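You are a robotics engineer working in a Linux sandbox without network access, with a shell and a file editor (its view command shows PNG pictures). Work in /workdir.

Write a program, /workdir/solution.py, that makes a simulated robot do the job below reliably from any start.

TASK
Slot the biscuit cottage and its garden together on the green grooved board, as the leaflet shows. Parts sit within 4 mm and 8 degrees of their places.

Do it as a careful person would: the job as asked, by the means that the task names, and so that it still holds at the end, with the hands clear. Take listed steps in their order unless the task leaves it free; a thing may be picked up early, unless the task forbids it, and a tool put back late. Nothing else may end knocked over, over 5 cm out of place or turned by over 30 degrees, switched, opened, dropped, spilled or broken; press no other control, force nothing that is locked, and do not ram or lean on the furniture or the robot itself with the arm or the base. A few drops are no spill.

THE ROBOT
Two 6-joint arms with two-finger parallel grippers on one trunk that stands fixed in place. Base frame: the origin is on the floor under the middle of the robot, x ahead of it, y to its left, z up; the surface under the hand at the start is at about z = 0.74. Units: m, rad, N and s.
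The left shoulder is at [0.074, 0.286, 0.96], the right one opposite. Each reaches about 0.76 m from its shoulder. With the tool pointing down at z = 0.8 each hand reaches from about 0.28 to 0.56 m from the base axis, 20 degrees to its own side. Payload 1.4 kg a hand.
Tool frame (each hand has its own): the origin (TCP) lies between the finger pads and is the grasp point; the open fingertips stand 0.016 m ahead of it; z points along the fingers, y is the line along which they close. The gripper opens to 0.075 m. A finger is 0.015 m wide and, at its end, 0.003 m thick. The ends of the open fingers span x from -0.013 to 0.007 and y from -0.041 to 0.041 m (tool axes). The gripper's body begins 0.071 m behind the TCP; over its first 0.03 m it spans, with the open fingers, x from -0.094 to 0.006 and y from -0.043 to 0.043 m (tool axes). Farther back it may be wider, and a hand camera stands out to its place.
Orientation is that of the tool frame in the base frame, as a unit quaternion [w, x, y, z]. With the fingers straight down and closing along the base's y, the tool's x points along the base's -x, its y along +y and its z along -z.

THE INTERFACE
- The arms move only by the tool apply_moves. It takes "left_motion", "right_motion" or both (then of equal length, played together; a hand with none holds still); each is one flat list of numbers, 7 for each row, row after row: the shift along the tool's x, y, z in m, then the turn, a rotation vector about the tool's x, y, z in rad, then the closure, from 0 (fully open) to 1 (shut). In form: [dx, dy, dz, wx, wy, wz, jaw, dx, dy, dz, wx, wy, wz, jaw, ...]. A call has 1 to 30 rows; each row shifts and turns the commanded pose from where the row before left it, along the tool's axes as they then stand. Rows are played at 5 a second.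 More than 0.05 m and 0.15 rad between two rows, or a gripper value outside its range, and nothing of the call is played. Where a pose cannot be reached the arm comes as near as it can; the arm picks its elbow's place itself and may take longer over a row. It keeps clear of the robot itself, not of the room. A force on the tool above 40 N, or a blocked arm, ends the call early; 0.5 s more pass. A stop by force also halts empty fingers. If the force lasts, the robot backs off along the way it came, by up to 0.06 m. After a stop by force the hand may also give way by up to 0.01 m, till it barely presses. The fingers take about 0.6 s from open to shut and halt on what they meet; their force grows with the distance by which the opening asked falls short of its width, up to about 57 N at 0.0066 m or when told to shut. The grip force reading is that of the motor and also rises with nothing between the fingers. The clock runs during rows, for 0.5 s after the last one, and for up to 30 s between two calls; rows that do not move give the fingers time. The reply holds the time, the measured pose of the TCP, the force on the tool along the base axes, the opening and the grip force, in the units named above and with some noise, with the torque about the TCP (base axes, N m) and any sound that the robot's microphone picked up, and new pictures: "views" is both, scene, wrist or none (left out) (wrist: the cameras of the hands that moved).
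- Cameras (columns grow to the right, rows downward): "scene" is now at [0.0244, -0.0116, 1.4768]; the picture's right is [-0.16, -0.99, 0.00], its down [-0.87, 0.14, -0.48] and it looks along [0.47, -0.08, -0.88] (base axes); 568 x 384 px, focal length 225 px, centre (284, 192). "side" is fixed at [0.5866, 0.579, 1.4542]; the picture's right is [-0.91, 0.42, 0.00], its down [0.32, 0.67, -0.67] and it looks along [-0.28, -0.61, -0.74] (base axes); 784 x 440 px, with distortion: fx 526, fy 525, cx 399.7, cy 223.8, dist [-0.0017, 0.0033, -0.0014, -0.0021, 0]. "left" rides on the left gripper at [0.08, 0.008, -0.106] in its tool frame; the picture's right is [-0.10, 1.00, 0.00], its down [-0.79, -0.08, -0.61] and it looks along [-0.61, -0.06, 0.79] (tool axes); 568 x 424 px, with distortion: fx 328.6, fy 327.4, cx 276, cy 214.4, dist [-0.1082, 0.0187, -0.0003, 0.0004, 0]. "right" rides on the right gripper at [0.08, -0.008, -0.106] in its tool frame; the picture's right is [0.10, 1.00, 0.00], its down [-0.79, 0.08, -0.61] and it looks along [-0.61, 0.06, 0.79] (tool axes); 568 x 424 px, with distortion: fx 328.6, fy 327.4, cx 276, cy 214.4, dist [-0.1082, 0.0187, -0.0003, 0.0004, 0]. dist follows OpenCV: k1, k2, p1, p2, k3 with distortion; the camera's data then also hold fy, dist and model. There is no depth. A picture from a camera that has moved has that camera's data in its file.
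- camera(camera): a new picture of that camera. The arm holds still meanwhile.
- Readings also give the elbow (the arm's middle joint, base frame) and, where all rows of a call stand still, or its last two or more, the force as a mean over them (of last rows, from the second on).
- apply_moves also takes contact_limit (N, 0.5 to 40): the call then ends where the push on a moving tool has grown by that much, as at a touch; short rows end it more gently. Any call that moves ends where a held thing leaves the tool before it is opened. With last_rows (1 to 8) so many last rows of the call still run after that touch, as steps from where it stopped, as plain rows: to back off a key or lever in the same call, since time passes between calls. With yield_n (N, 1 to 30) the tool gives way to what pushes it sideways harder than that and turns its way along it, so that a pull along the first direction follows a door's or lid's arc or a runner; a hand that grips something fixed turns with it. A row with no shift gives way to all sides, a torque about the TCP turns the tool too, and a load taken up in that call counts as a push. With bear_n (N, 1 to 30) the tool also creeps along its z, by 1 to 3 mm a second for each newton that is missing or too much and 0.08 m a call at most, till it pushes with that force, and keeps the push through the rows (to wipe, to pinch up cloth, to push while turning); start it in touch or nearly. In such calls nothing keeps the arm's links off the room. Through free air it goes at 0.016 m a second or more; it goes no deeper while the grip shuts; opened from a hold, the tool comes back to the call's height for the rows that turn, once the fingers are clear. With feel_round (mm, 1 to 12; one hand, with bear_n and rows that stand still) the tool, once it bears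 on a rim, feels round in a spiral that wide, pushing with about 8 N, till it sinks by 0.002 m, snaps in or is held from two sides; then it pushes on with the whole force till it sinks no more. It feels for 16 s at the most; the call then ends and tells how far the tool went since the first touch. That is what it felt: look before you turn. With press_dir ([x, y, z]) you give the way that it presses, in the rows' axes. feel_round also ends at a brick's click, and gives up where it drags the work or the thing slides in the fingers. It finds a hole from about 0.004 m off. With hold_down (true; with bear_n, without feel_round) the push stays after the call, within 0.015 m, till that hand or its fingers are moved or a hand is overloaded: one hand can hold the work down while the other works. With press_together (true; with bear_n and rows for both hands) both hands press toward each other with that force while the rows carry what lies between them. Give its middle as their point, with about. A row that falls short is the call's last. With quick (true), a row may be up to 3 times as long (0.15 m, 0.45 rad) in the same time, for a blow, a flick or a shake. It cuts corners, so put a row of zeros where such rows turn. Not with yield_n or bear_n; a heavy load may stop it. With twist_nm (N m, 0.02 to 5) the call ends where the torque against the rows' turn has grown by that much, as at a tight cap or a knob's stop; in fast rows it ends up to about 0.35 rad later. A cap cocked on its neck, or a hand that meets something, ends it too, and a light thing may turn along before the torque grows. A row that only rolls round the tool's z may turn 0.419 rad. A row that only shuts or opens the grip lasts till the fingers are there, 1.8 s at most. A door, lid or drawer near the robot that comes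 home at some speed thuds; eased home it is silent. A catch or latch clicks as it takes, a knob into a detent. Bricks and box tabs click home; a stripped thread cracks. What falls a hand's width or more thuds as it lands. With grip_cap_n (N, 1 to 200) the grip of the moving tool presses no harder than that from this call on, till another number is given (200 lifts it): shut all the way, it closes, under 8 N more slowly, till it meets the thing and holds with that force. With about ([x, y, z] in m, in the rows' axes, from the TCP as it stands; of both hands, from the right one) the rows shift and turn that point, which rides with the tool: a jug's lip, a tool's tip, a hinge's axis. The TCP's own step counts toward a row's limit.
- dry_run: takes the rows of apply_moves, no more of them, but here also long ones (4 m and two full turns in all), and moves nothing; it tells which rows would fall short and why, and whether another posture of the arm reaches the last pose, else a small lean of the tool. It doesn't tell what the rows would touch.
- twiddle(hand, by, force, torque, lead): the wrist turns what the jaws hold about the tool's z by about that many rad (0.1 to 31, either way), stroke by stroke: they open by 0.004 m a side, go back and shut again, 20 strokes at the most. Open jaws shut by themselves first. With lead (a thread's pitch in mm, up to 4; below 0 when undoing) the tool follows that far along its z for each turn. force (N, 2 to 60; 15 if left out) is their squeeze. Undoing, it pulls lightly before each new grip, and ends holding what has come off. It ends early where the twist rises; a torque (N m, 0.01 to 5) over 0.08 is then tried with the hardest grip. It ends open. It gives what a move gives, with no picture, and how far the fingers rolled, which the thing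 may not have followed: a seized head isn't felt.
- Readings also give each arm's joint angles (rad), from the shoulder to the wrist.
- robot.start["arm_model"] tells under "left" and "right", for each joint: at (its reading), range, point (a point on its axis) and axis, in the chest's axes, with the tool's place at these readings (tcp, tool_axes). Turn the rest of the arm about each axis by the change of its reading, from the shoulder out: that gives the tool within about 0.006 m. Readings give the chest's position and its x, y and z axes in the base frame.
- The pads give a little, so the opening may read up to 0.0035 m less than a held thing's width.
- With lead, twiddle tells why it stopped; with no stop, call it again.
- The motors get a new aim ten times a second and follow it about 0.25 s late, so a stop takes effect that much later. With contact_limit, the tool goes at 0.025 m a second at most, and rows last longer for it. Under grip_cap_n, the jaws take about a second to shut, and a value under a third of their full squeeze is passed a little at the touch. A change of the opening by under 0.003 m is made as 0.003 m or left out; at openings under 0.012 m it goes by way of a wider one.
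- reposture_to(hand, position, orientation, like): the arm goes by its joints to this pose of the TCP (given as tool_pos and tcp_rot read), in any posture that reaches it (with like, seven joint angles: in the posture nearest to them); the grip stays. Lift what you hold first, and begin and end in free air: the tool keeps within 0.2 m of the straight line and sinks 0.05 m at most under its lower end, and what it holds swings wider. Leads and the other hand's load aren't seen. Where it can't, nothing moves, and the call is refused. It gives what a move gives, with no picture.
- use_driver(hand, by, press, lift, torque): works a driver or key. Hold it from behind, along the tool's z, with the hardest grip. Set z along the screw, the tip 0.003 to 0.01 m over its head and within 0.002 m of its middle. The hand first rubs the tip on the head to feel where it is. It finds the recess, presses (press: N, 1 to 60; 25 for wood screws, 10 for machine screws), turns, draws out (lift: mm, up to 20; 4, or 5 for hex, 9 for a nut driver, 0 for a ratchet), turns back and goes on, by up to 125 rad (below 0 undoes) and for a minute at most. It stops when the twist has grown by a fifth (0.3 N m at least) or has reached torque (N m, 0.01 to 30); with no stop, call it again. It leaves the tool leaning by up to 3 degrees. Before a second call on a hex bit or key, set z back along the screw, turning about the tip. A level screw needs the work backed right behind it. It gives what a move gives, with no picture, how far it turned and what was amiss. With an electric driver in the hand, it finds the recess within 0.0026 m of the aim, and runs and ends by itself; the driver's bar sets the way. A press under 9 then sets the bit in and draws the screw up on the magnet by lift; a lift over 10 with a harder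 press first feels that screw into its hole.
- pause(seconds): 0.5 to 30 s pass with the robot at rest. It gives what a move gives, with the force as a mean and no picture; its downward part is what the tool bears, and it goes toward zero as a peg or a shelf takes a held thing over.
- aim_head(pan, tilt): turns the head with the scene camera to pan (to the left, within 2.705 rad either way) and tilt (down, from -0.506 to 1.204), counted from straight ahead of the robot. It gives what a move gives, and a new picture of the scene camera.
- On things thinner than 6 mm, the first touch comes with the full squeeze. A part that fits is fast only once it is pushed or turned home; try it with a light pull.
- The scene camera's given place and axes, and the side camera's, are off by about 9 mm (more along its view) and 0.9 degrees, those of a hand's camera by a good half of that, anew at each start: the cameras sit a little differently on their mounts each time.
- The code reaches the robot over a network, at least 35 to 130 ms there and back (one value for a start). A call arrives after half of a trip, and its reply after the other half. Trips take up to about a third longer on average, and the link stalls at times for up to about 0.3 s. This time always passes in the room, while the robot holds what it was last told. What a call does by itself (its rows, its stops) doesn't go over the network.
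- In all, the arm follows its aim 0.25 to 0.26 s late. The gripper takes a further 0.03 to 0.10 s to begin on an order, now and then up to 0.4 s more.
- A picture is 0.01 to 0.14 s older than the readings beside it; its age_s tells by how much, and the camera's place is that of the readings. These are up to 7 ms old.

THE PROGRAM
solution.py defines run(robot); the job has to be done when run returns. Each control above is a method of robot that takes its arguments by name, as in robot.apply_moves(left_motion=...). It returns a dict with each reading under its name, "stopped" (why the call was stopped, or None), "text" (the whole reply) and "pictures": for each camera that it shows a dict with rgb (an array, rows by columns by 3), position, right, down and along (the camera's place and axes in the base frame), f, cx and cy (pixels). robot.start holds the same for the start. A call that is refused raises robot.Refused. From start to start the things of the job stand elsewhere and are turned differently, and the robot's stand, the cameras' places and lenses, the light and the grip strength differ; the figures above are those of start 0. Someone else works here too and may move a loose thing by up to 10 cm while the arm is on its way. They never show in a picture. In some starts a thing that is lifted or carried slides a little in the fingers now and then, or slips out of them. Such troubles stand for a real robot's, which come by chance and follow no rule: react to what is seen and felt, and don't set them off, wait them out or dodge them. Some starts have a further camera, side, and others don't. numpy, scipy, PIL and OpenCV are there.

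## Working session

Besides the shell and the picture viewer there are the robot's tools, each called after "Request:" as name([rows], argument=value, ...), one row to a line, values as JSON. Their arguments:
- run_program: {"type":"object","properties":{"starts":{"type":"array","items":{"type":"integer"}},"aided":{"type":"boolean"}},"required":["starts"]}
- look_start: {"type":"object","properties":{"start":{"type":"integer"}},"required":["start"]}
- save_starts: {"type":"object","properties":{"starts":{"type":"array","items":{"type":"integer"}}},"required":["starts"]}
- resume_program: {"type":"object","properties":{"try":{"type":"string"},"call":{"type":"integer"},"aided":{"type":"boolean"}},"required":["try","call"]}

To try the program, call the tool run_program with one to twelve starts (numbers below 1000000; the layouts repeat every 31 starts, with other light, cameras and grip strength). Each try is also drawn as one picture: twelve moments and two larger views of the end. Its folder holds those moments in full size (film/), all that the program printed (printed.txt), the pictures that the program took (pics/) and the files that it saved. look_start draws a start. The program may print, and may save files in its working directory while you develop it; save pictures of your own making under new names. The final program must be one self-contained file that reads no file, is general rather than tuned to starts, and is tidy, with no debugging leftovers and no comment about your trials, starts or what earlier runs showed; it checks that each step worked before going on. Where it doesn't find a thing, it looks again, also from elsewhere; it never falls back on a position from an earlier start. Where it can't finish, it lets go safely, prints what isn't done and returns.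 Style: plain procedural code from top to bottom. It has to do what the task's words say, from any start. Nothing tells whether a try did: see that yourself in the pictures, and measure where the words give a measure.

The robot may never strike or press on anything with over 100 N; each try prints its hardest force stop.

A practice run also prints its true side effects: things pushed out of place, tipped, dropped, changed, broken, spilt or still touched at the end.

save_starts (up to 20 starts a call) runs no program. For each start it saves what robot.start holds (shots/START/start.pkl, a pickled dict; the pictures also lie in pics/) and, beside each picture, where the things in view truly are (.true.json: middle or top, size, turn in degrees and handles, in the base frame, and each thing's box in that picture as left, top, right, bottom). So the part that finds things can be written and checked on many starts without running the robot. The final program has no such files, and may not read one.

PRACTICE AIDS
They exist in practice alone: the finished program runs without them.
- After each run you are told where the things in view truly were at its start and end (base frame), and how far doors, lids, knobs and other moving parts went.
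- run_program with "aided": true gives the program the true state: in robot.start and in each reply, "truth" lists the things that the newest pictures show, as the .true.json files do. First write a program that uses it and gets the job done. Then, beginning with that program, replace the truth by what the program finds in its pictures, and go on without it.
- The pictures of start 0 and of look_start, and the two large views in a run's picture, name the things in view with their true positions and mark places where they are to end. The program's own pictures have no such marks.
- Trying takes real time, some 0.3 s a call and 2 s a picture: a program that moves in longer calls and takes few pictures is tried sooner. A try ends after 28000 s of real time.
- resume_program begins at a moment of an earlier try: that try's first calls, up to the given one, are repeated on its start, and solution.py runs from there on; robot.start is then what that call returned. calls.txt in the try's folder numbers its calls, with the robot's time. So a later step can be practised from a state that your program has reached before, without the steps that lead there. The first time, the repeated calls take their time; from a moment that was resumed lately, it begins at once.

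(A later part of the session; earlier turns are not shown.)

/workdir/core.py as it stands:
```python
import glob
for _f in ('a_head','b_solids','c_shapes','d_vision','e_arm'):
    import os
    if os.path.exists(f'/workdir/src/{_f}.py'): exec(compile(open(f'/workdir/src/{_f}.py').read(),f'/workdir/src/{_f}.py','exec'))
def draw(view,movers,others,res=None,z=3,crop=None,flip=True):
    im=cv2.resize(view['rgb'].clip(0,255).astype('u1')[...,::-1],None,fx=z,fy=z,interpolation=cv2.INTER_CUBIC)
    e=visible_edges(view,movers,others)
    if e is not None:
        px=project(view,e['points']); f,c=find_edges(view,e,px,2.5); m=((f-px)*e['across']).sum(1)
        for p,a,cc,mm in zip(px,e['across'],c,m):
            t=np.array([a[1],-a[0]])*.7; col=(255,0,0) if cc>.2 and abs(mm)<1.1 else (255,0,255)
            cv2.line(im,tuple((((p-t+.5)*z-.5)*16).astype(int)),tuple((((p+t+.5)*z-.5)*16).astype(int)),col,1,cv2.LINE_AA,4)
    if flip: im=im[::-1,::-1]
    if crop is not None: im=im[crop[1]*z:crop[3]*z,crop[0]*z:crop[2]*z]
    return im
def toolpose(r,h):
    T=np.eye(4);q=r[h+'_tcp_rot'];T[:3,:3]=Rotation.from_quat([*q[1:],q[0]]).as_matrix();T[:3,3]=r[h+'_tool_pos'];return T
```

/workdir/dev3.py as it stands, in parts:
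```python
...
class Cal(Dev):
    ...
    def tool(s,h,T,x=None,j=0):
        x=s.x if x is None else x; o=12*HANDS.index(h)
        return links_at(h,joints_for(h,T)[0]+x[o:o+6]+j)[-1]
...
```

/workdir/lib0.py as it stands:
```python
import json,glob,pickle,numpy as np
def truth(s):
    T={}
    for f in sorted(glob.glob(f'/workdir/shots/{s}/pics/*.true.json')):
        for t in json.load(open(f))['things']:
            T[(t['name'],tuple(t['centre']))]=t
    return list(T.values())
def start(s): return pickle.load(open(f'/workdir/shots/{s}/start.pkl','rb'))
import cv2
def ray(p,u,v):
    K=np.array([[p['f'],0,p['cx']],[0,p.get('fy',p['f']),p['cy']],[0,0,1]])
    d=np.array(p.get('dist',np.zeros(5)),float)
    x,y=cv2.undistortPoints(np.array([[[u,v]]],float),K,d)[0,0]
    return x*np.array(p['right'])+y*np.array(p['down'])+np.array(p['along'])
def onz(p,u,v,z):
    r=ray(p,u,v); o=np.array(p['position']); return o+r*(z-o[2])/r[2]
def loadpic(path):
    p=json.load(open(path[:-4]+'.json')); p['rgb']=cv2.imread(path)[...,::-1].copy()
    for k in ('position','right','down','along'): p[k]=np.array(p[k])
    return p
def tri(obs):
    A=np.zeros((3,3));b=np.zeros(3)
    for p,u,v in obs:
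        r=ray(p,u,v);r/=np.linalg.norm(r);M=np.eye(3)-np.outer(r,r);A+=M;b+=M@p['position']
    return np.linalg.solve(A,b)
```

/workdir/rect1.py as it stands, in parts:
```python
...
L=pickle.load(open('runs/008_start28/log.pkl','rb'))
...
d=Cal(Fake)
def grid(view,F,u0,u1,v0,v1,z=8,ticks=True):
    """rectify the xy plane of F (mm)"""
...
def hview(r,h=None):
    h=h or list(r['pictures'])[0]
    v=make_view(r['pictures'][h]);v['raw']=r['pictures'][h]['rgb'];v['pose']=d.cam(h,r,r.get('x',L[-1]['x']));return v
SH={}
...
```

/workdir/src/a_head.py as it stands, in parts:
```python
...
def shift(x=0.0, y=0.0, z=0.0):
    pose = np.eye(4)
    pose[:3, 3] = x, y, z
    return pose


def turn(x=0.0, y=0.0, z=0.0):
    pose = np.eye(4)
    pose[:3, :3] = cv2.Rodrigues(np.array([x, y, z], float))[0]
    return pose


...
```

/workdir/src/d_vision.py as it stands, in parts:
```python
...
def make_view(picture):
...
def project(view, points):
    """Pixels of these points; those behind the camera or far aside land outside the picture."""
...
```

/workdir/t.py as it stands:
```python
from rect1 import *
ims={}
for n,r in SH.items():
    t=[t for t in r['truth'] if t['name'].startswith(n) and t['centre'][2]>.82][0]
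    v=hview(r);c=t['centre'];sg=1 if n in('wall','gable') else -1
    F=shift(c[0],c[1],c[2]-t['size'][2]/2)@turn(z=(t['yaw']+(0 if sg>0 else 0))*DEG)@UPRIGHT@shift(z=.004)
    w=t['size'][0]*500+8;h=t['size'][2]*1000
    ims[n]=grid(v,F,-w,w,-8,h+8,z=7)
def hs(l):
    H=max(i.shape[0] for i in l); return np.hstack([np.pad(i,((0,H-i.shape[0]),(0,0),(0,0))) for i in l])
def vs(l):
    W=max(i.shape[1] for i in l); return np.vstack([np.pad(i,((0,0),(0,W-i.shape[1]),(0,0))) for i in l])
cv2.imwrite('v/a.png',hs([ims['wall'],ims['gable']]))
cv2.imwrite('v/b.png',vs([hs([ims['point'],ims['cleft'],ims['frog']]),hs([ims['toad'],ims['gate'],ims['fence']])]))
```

View /workdir/v/a.png

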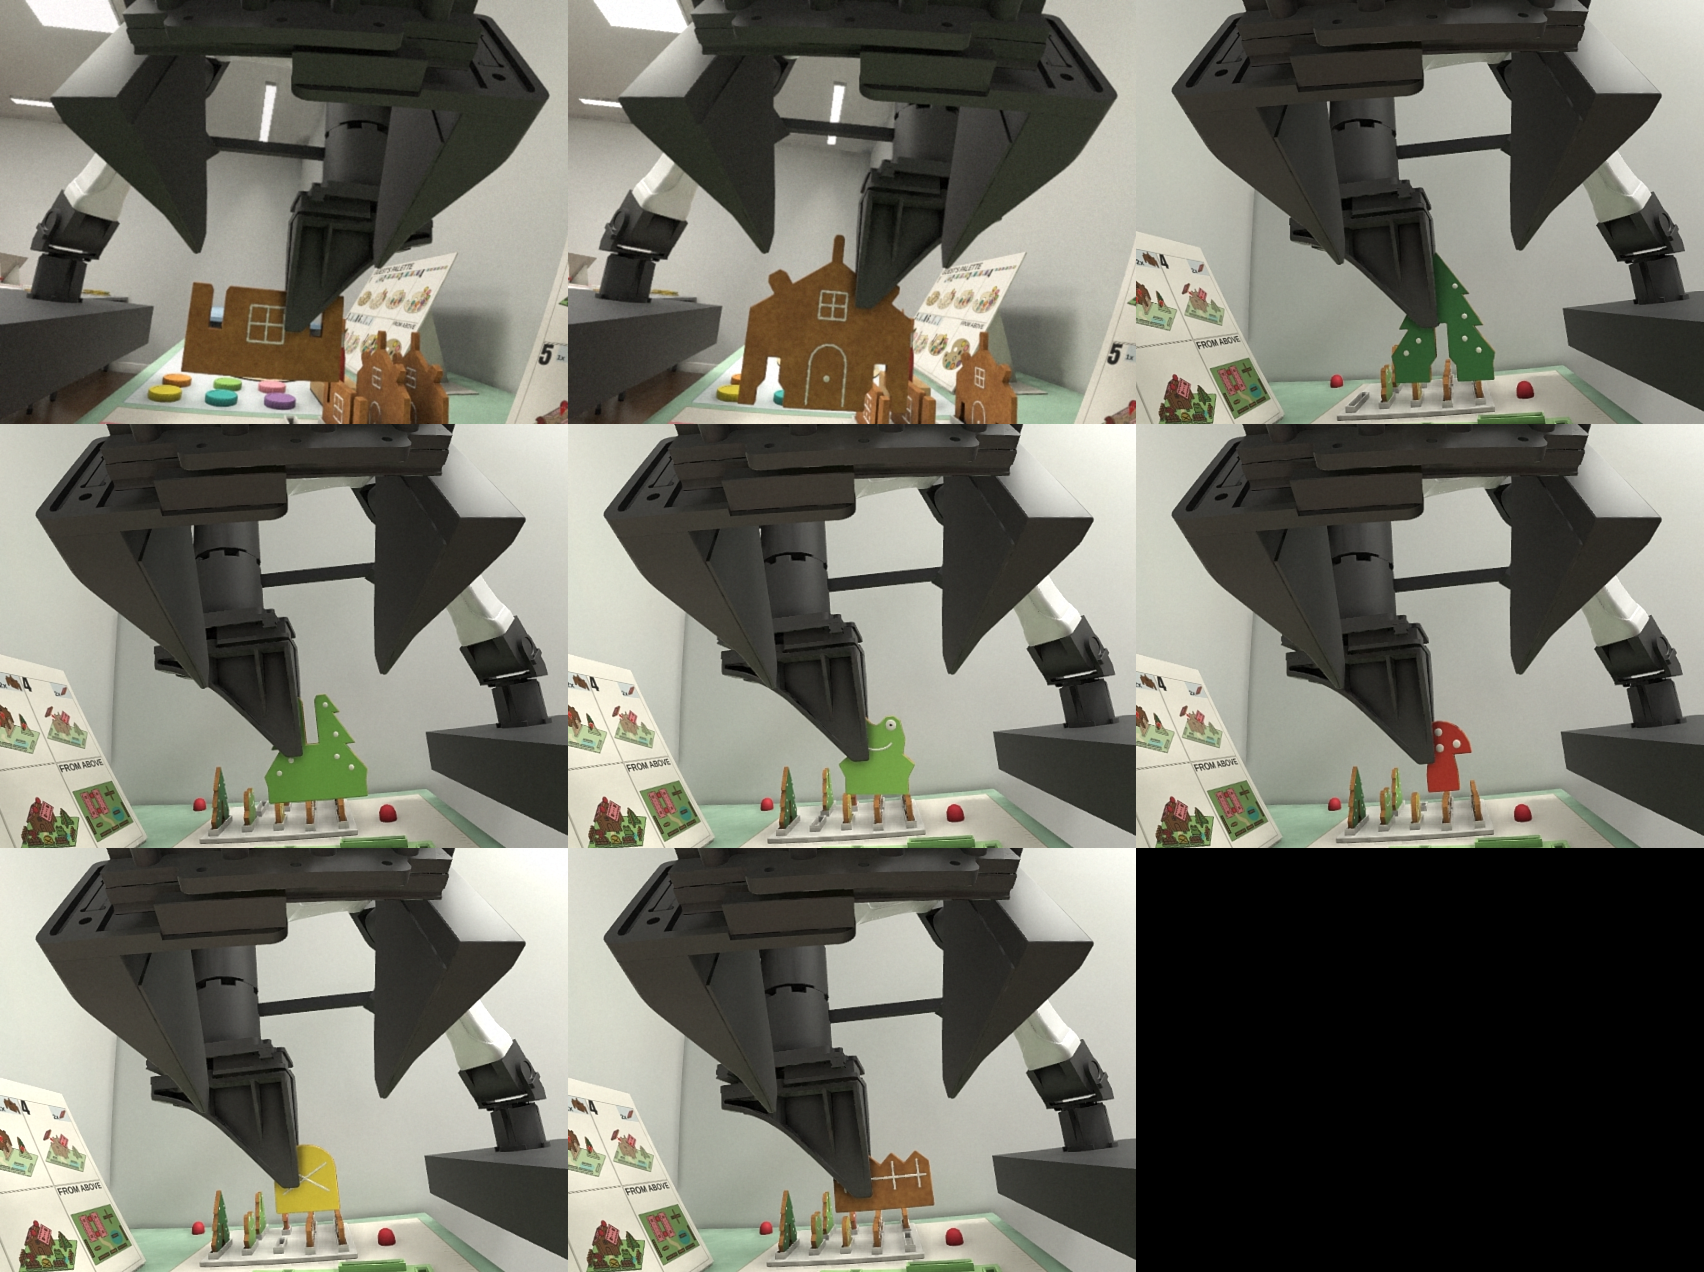

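View /workdir/v/b.png

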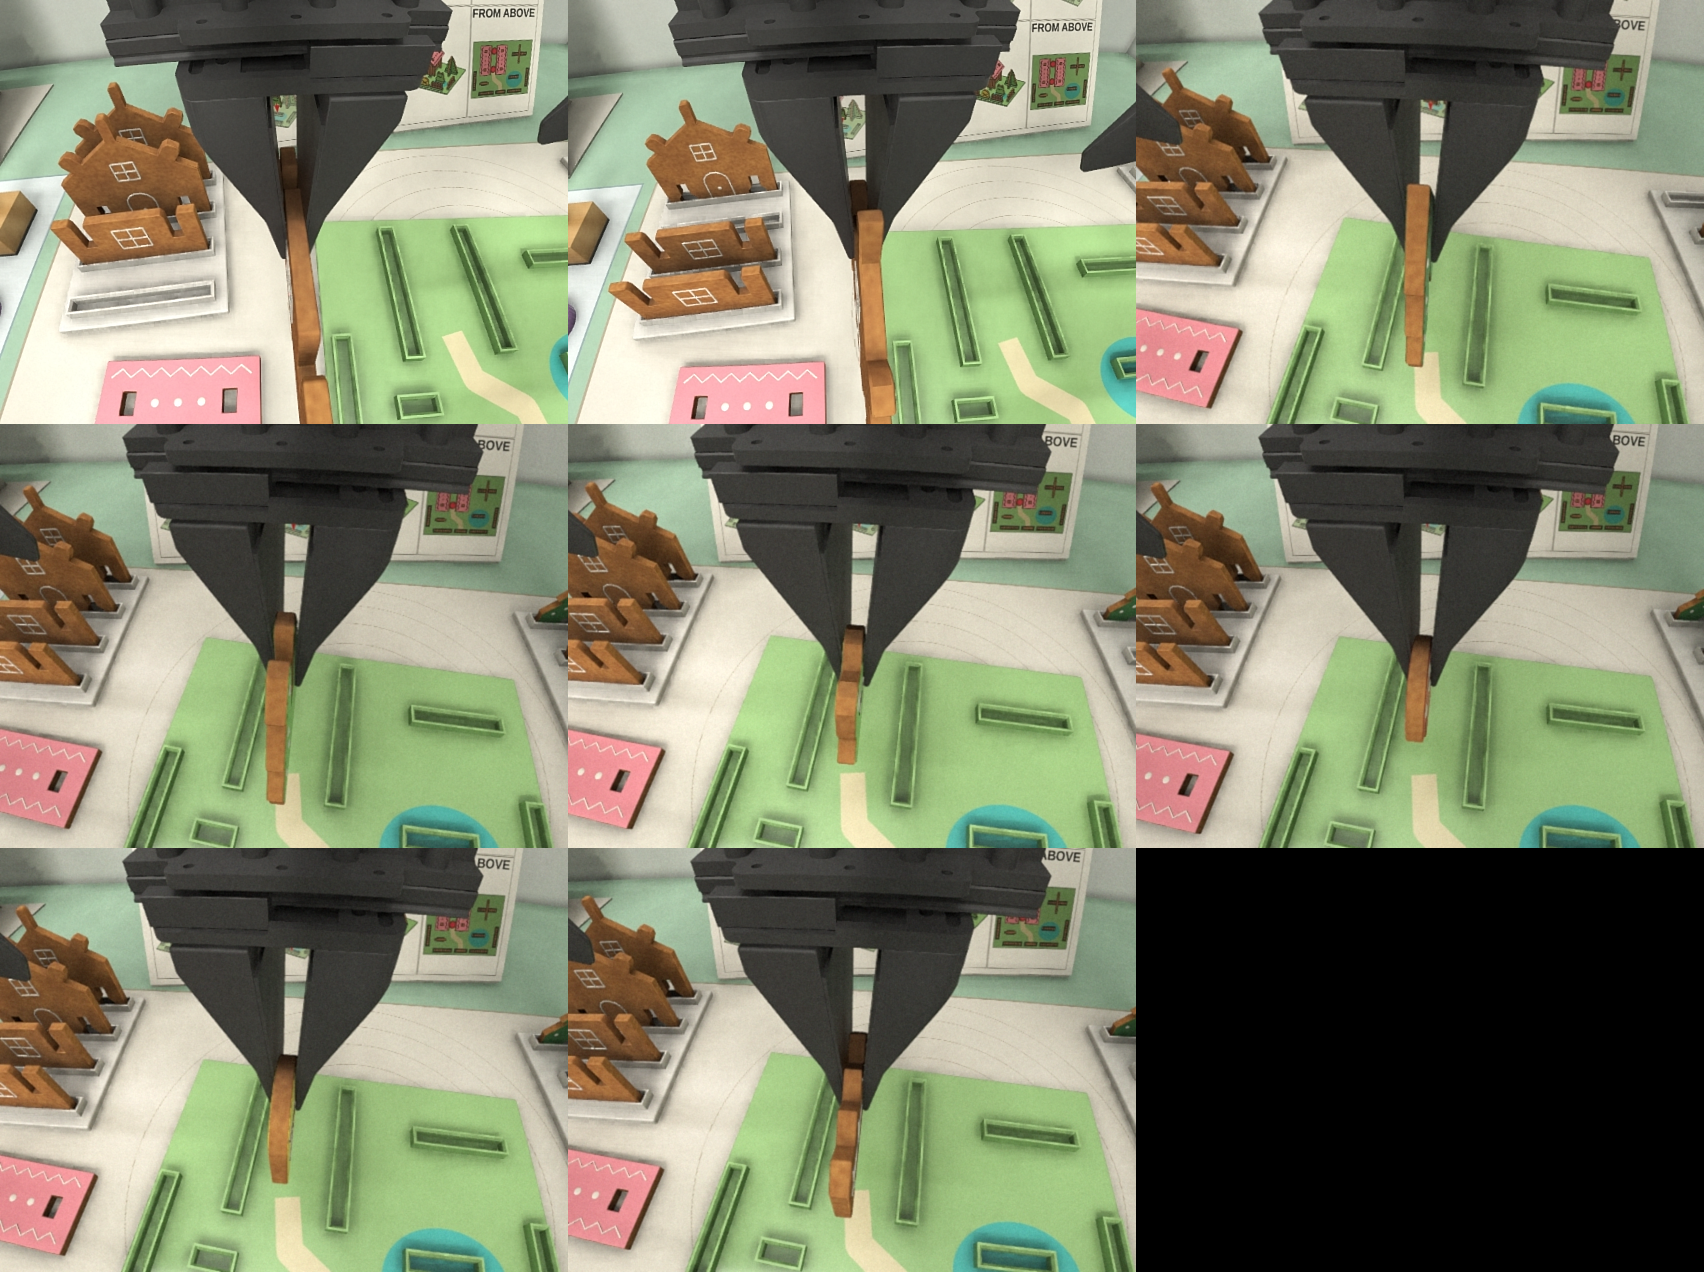

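```bash
cd /workdir && sed -i "s/r.get('x',L\[-1\]\['x'\])/r.get('x',L[31]['x'])/" rect1.py && python t.py && echo ok
```

```text
ok
```

View /workdir/v/a.png

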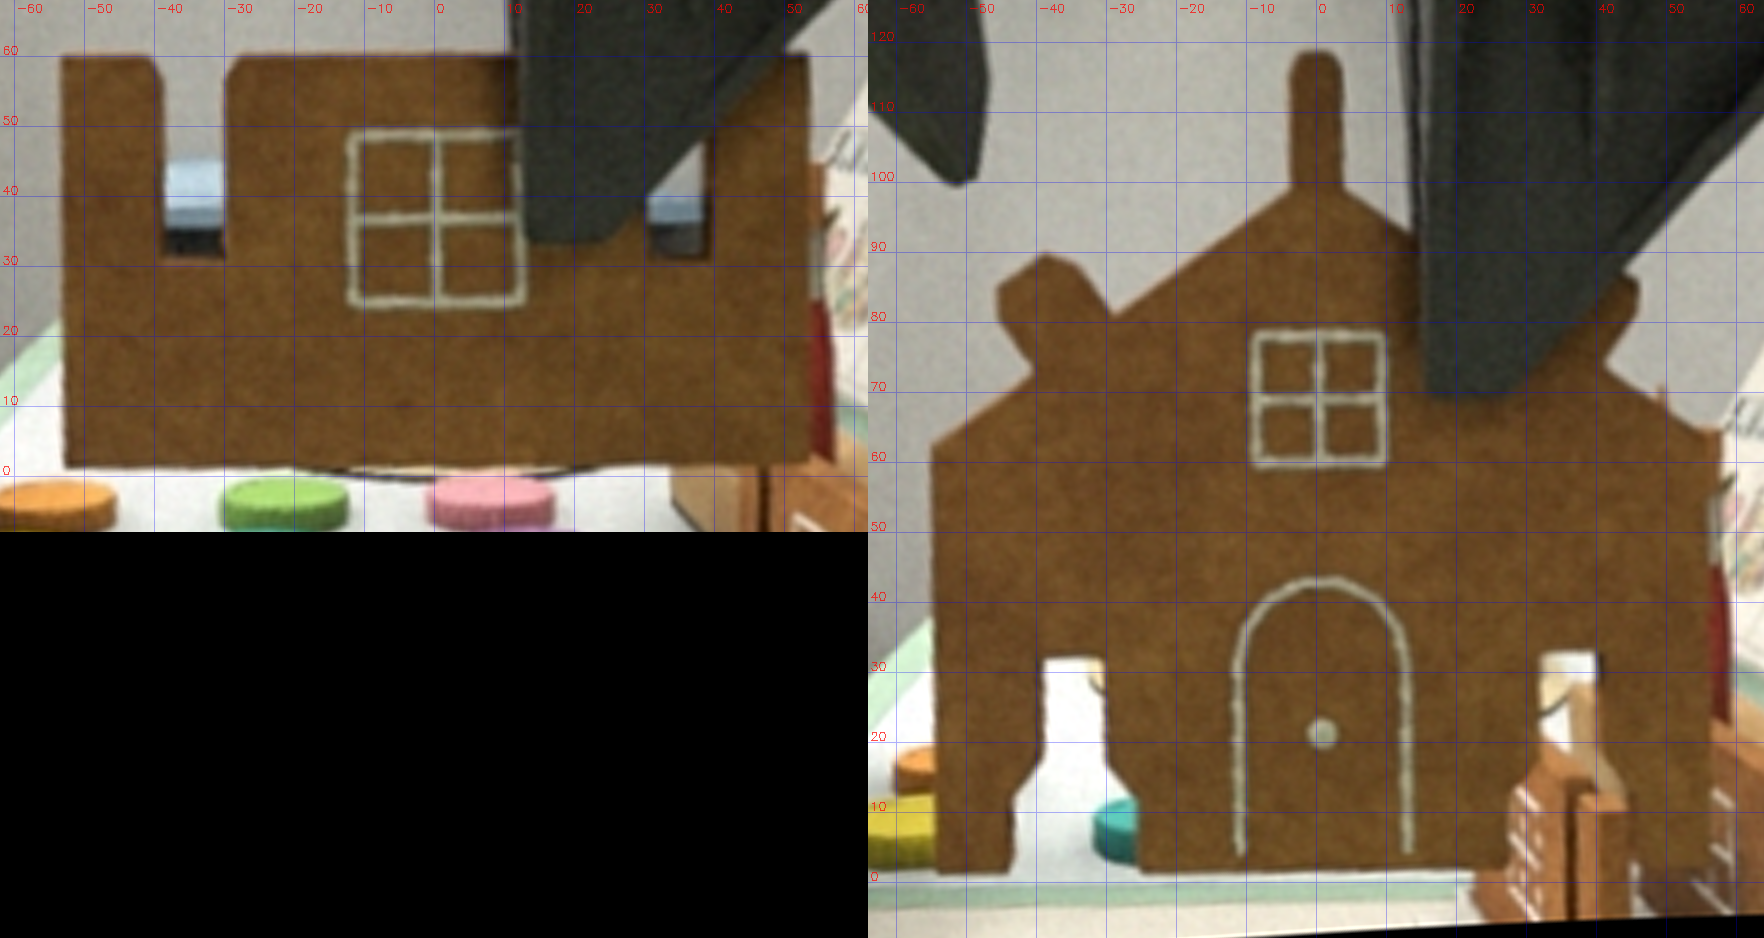

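View /workdir/v/b.png

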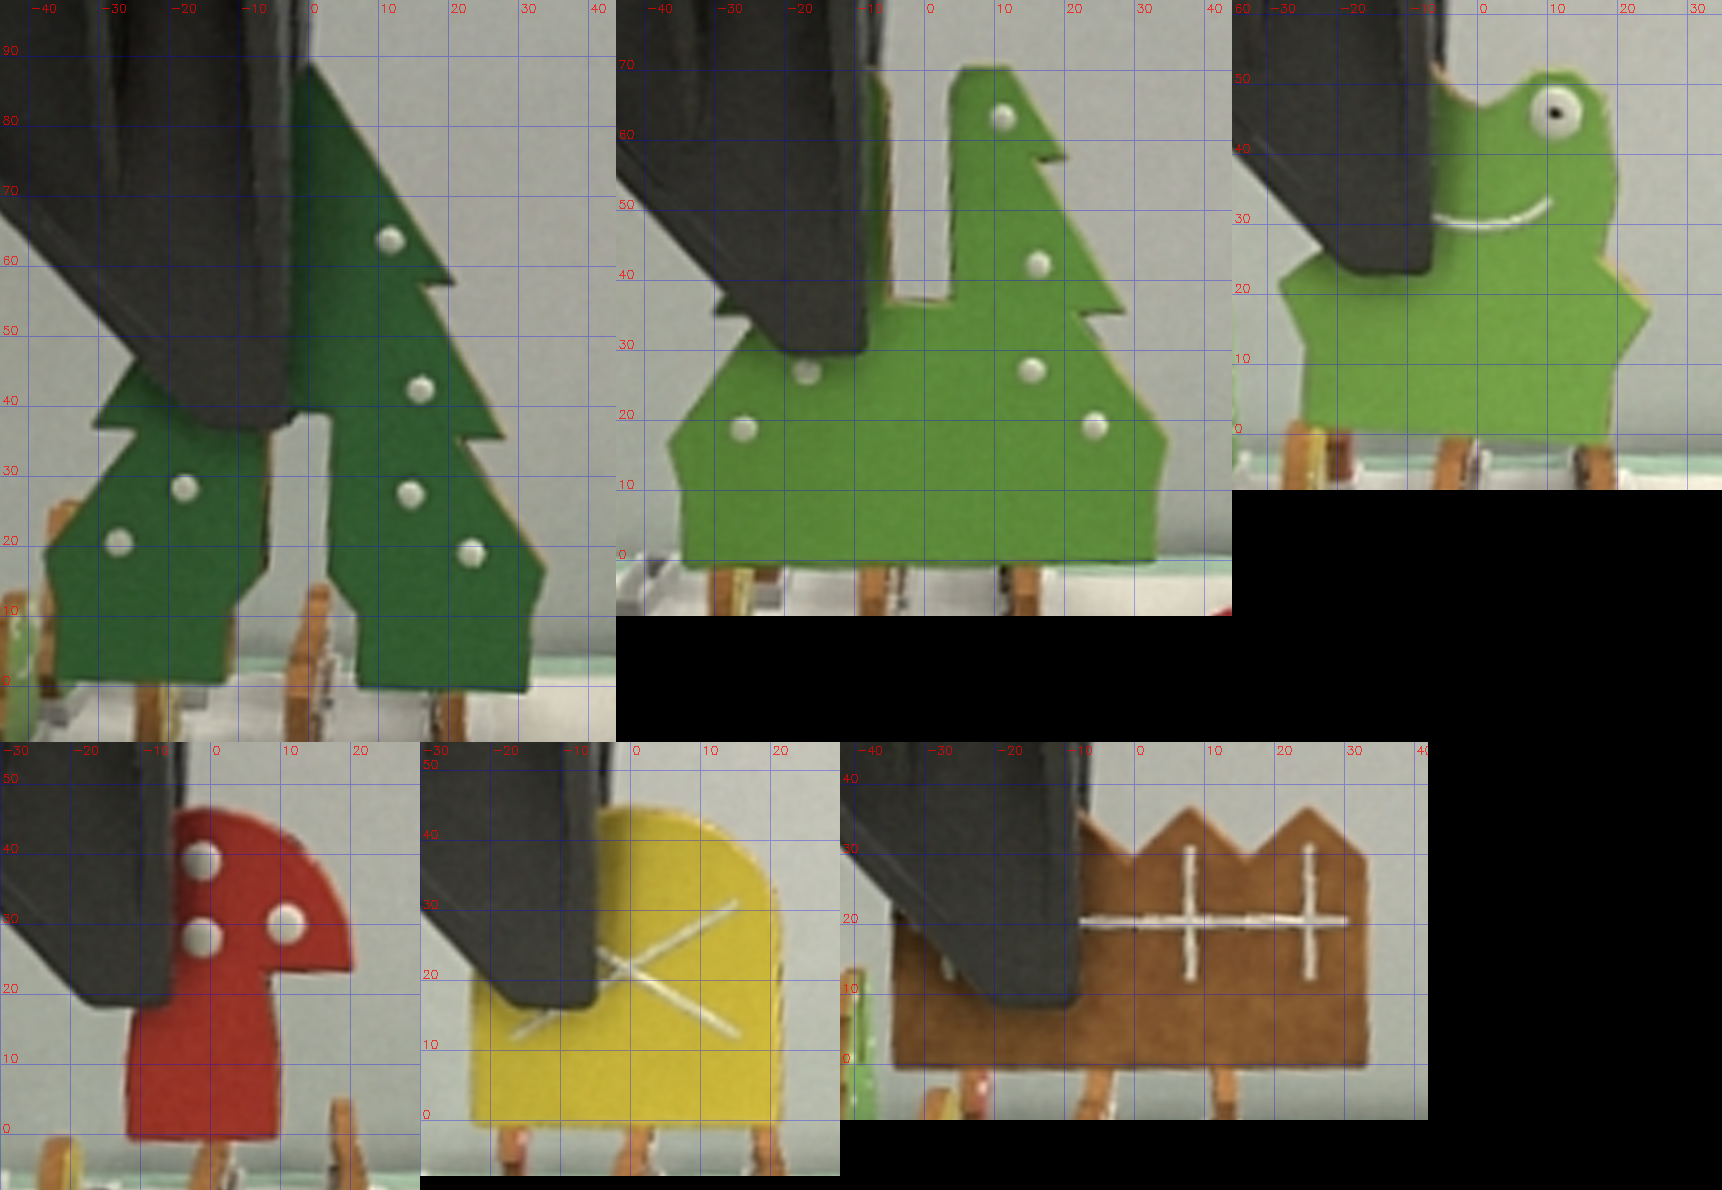

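```bash
cd /workdir
cat >> rect1.py <<'E'
def hs(l):
    H=max(i.shape[0] for i in l); return np.hstack([np.pad(i,((0,H-i.shape[0]),(0,0),(0,0))) for i in l])
def vs(l):
    W=max(i.shape[1] for i in l); return np.vstack([np.pad(i,((0,0),(0,W-i.shape[1]),(0,0))) for i in l])
E
cat > t.py <<'E'
from rect1 import *
ims=[]
for n,h in (('gable','left'),('fence','right')):
    r=SH[n];v=hview(r);v['raw']=(255*(v['raw']/255.)**.55).astype('u1')
    T=d.tool(h,toolpose(r,h),r['x'])
    ims.append(grid(v,T@turn(x=-90*DEG),-120,130,-30,200,z=3.5))
cv2.imwrite('v/a.png',hs(ims))
E
python t.py && echo ok
```

```text
ok
```

View /workdir/v/a.png

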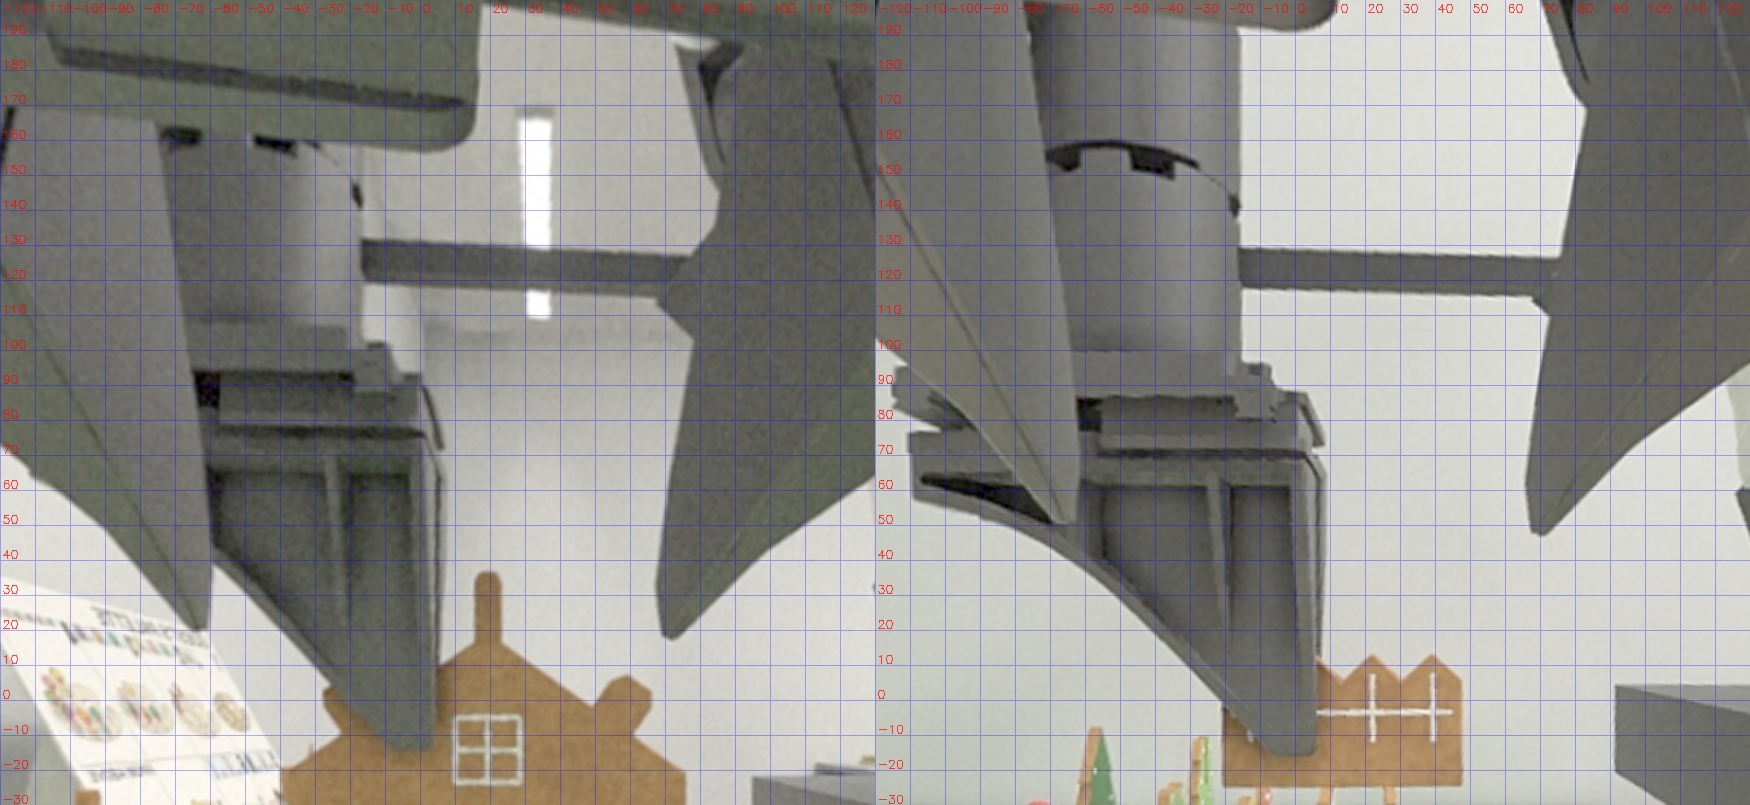

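```bash
cd /workdir && cat > t.py <<'E'
from rect1 import *
def frame(r,names):
    T=[t for t in r['truth'] if t['name'].split()[0] in names and t['centre'][2]<.81]
    return T
for i in (0,30,52,77,165):
    print(i,[(t['name'][:5],t['centre'][:2],t['yaw']) for t in L[i]['truth'] if t['centre'][2]<.81])
E
python t.py
```

```text
0 [('groov', [0.339, -0.108], -94.0), ('wall ', [0.425, 0.177], -86.0), ('wall ', [0.383, 0.174], -86.0), ('gable', [0.508, 0.183], -86.0), ('gable', [0.467, 0.18], -86.0), ('cleft', [0.463, -0.428], -87.0), ('point', [0.504, -0.333], -87.0), ('frog ', [0.459, -0.336], -87.0), ('toads', [0.418, -0.43], -87.0), ('fence', [0.373, -0.432], -87.0), ('fence', [0.369, -0.34], -87.0), ('fence', [0.328, -0.434], -87.0), ('fence', [0.324, -0.342], -87.0), ('gate ', [0.414, -0.338], -87.0), ('roof ', [0.312, 0.141], -92.0), ('roof ', [0.213, 0.148], -88.0)]
30 [('groov', [0.339, -0.108], -94.0), ('wall ', [0.43, 0.178], -87.0), ('gable', [0.514, 0.182], -87.0), ('gable', [0.472, 0.18], -87.0), ('cleft', [0.463, -0.428], -87.0), ('point', [0.504, -0.333], -87.0), ('frog ', [0.459, -0.336], -87.0), ('toads', [0.418, -0.43], -87.0), ('fence', [0.373, -0.432], -87.0), ('fence', [0.369, -0.34], -87.0), ('fence', [0.328, -0.434], -87.0), ('fence', [0.324, -0.342], -87.0), ('gate ', [0.414, -0.338], -87.0), ('roof ', [0.312, 0.141], -92.0), ('roof ', [0.213, 0.148], -88.0)]
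52 [('groov', [0.339, -0.108], -94.0), ('wall ', [0.43, 0.178], -87.0), ('wall ', [0.387, 0.176], -87.0), ('gable', [0.514, 0.182], -87.0), ('cleft', [0.463, -0.428], -87.0), ('point', [0.504, -0.333], -87.0), ('frog ', [0.459, -0.336], -87.0), ('toads', [0.418, -0.43], -87.0), ('fence', [0.373, -0.432], -87.0), ('fence', [0.369, -0.34], -87.0), ('fence', [0.328, -0.434], -87.0), ('fence', [0.324, -0.342], -87.0), ('gate ', [0.414, -0.338], -87.0), ('roof ', [0.312, 0.141], -92.0), ('roof ', [0.213, 0.148], -88.0)]
77 [('groov', [0.339, -0.108], -94.0), ('wall ', [0.43, 0.178], -87.0), ('wall ', [0.387, 0.176], -87.0), ('gable', [0.514, 0.182], -87.0), ('gable', [0.471, 0.18], -87.0), ('cleft', [0.463, -0.428], -87.0), ('frog ', [0.459, -0.336], -87.0), ('toads', [0.418, -0.43], -87.0), ('fence', [0.373, -0.432], -87.0), ('fence', [0.369, -0.34], -87.0), ('fence', [0.329, -0.434], -87.0), ('fence', [0.324, -0.342], -87.0), ('gate ', [0.414, -0.338], -87.0), ('roof ', [0.312, 0.141], -92.0), ('roof ', [0.213, 0.148], -88.0)]
165 [('groov', [0.339, -0.108], -94.0), ('wall ', [0.43, 0.178], -87.0), ('wall ', [0.387, 0.176], -87.0), ('gable', [0.514, 0.182], -87.0), ('gable', [0.471, 0.18], -87.0), ('cleft', [0.461, -0.427], -87.0), ('point', [0.502, -0.336], -88.0), ('frog ', [0.457, -0.337], -88.0), ('toads', [0.416, -0.43], -87.0), ('fence', [0.371, -0.432], -88.0), ('fence', [0.367, -0.342], -88.0), ('fence', [0.326, -0.435], -88.0), ('fence', [0.322, -0.344], -88.0), ('roof ', [0.312, 0.141], -92.0), ('roof ', [0.213, 0.148], -88.0)]
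```

```bash
cd /workdir && cat > t.py <<'E'
from rect1 import *
HR=shift(.4508,.179,.74)@turn(z=-87*DEG)
GR=shift(.4057,-.3806,.74)@turn(z=-87*DEG)
def en(v): v['raw']=(255*((v['raw']/255.)**2)).astype('u1'); return v
a=[grid(en(hview(L[30])),HR@shift(z=z),-80,80,-100,100,z=4.2) for z in (.007,)]+[grid(en(hview(L[52])),HR@shift(z=.017),-80,80,-100,100,z=4.2)]
cv2.imwrite('v/a.png',hs(a))
for i in (72,94,116,138,160,182,196): pass
cv2.imwrite('v/b.png',vs([hs([L[i]['pictures']['right']['rgb'][::-1,::-1,::-1] for i in (72,138,182)]),hs([L[i]['pictures']['left']['rgb'][::-1,::-1,::-1] for i in (25,26,47)])]))
E
python t.py && echo ok
```

```text
ok
```

View /workdir/v/a.png

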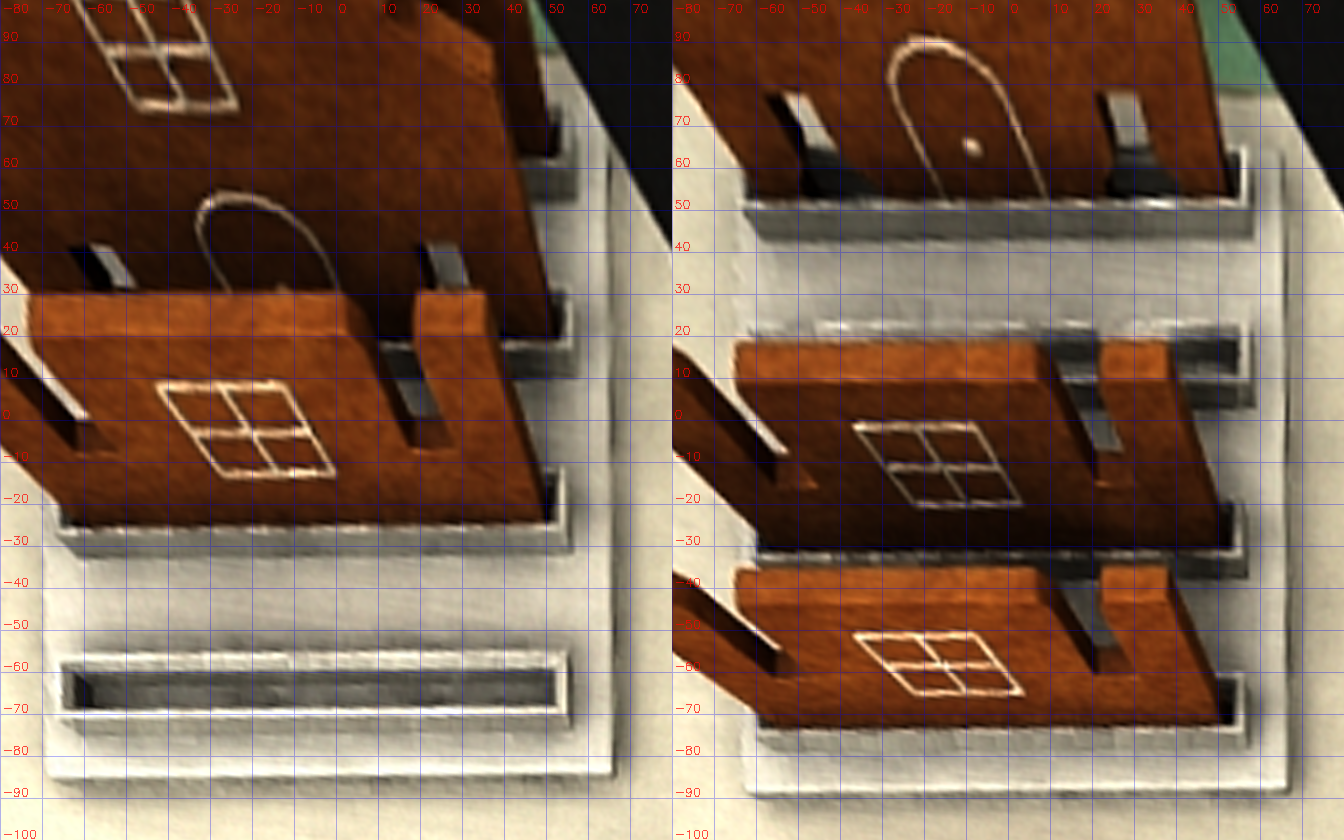

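View /workdir/v/b.png

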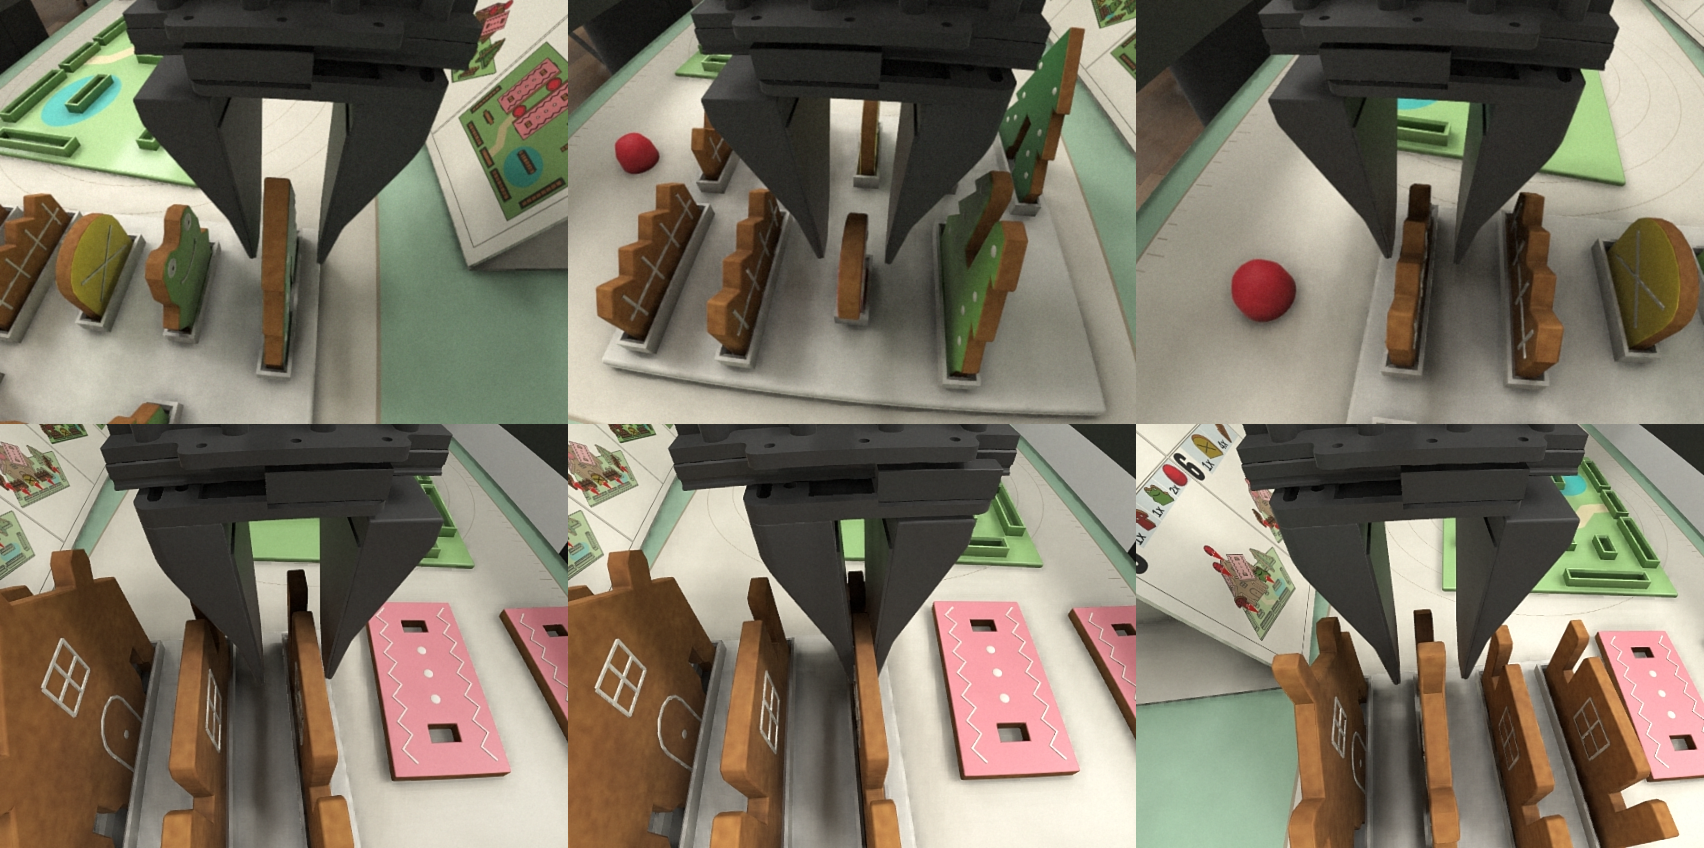

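```bash
cd /workdir && cat > t.py <<'E'
from core import *
from lib0 import *
ims=[]
for s in range(31):
    T=truth(s);b=[t for t in T if t['name'].startswith('groo')][0]
    print(s,b['centre'][:2],b['yaw'],end=' | ')
    p=start(s)['pictures']['scene'];v=make_view(p)
    U,V=np.meshgrid(np.arange(.65,-.65,-1/230),np.arange(.95,.15,-1/230))
    px=project(v,np.c_[V.ravel(),U.ravel(),U.ravel()*0+.74]).reshape(*U.shape,2).astype('f4')
    im=cv2.remap(p['rgb'],px[...,0],px[...,1],cv2.INTER_LINEAR)[...,::-1].copy()
    cv2.putText(im,str(s),(2,14),0,.5,(0,0,255),2);ims.append(im)
cv2.imwrite('v/a.png',np.vstack([np.hstack(ims[i:i+6]) for i in range(0,30,6)]))
E
python t.py && echo ok
```

```text
0 [0.317, 0.005] 93.0 | 1 [0.421, 0.026] 5.0 | 2 [0.424, -0.014] -94.0 | 3 [0.361, -0.009] -13.0 | 4 [0.517, -0.008] -91.0 | 5 [0.374, -0.005] -86.0 | 6 [0.387, -0.078] 95.0 | 7 [0.467, -0.034] -86.0 | 8 [0.49, -0.138] -90.0 | 9 [0.454, 0.017] 7.0 | 10 [0.494, -0.01] -84.0 | 11 [0.507, -0.049] -96.0 | 12 [0.383, -0.037] -169.0 | 13 [0.46, -0.053] -98.0 | 14 [0.456, -0.052] -98.0 | 15 [0.37, -0.053] -88.0 | 16 [0.472, 0.006] -89.0 | 17 [0.481, 0.004] -92.0 | 18 [0.521, 0.039] 4.0 | 19 [0.423, -0.048] 171.0 | 20 [0.454, -0.048] -91.0 | 21 [0.379, -0.068] -95.0 | 22 [0.406, -0.025] -88.0 | 23 [0.461, -0.059] 100.0 | 24 [0.39, -0.017] -4.0 | 25 [0.437, -0.092] 178.0 | 26 [0.408, 0.004] -163.0 | 27 [0.407, -0.077] 3.0 | 28 [0.339, -0.108] -94.0 | 29 [0.489, -0.004] -89.0 | 30 [0.479, -0.064] -91.0 | ok
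```

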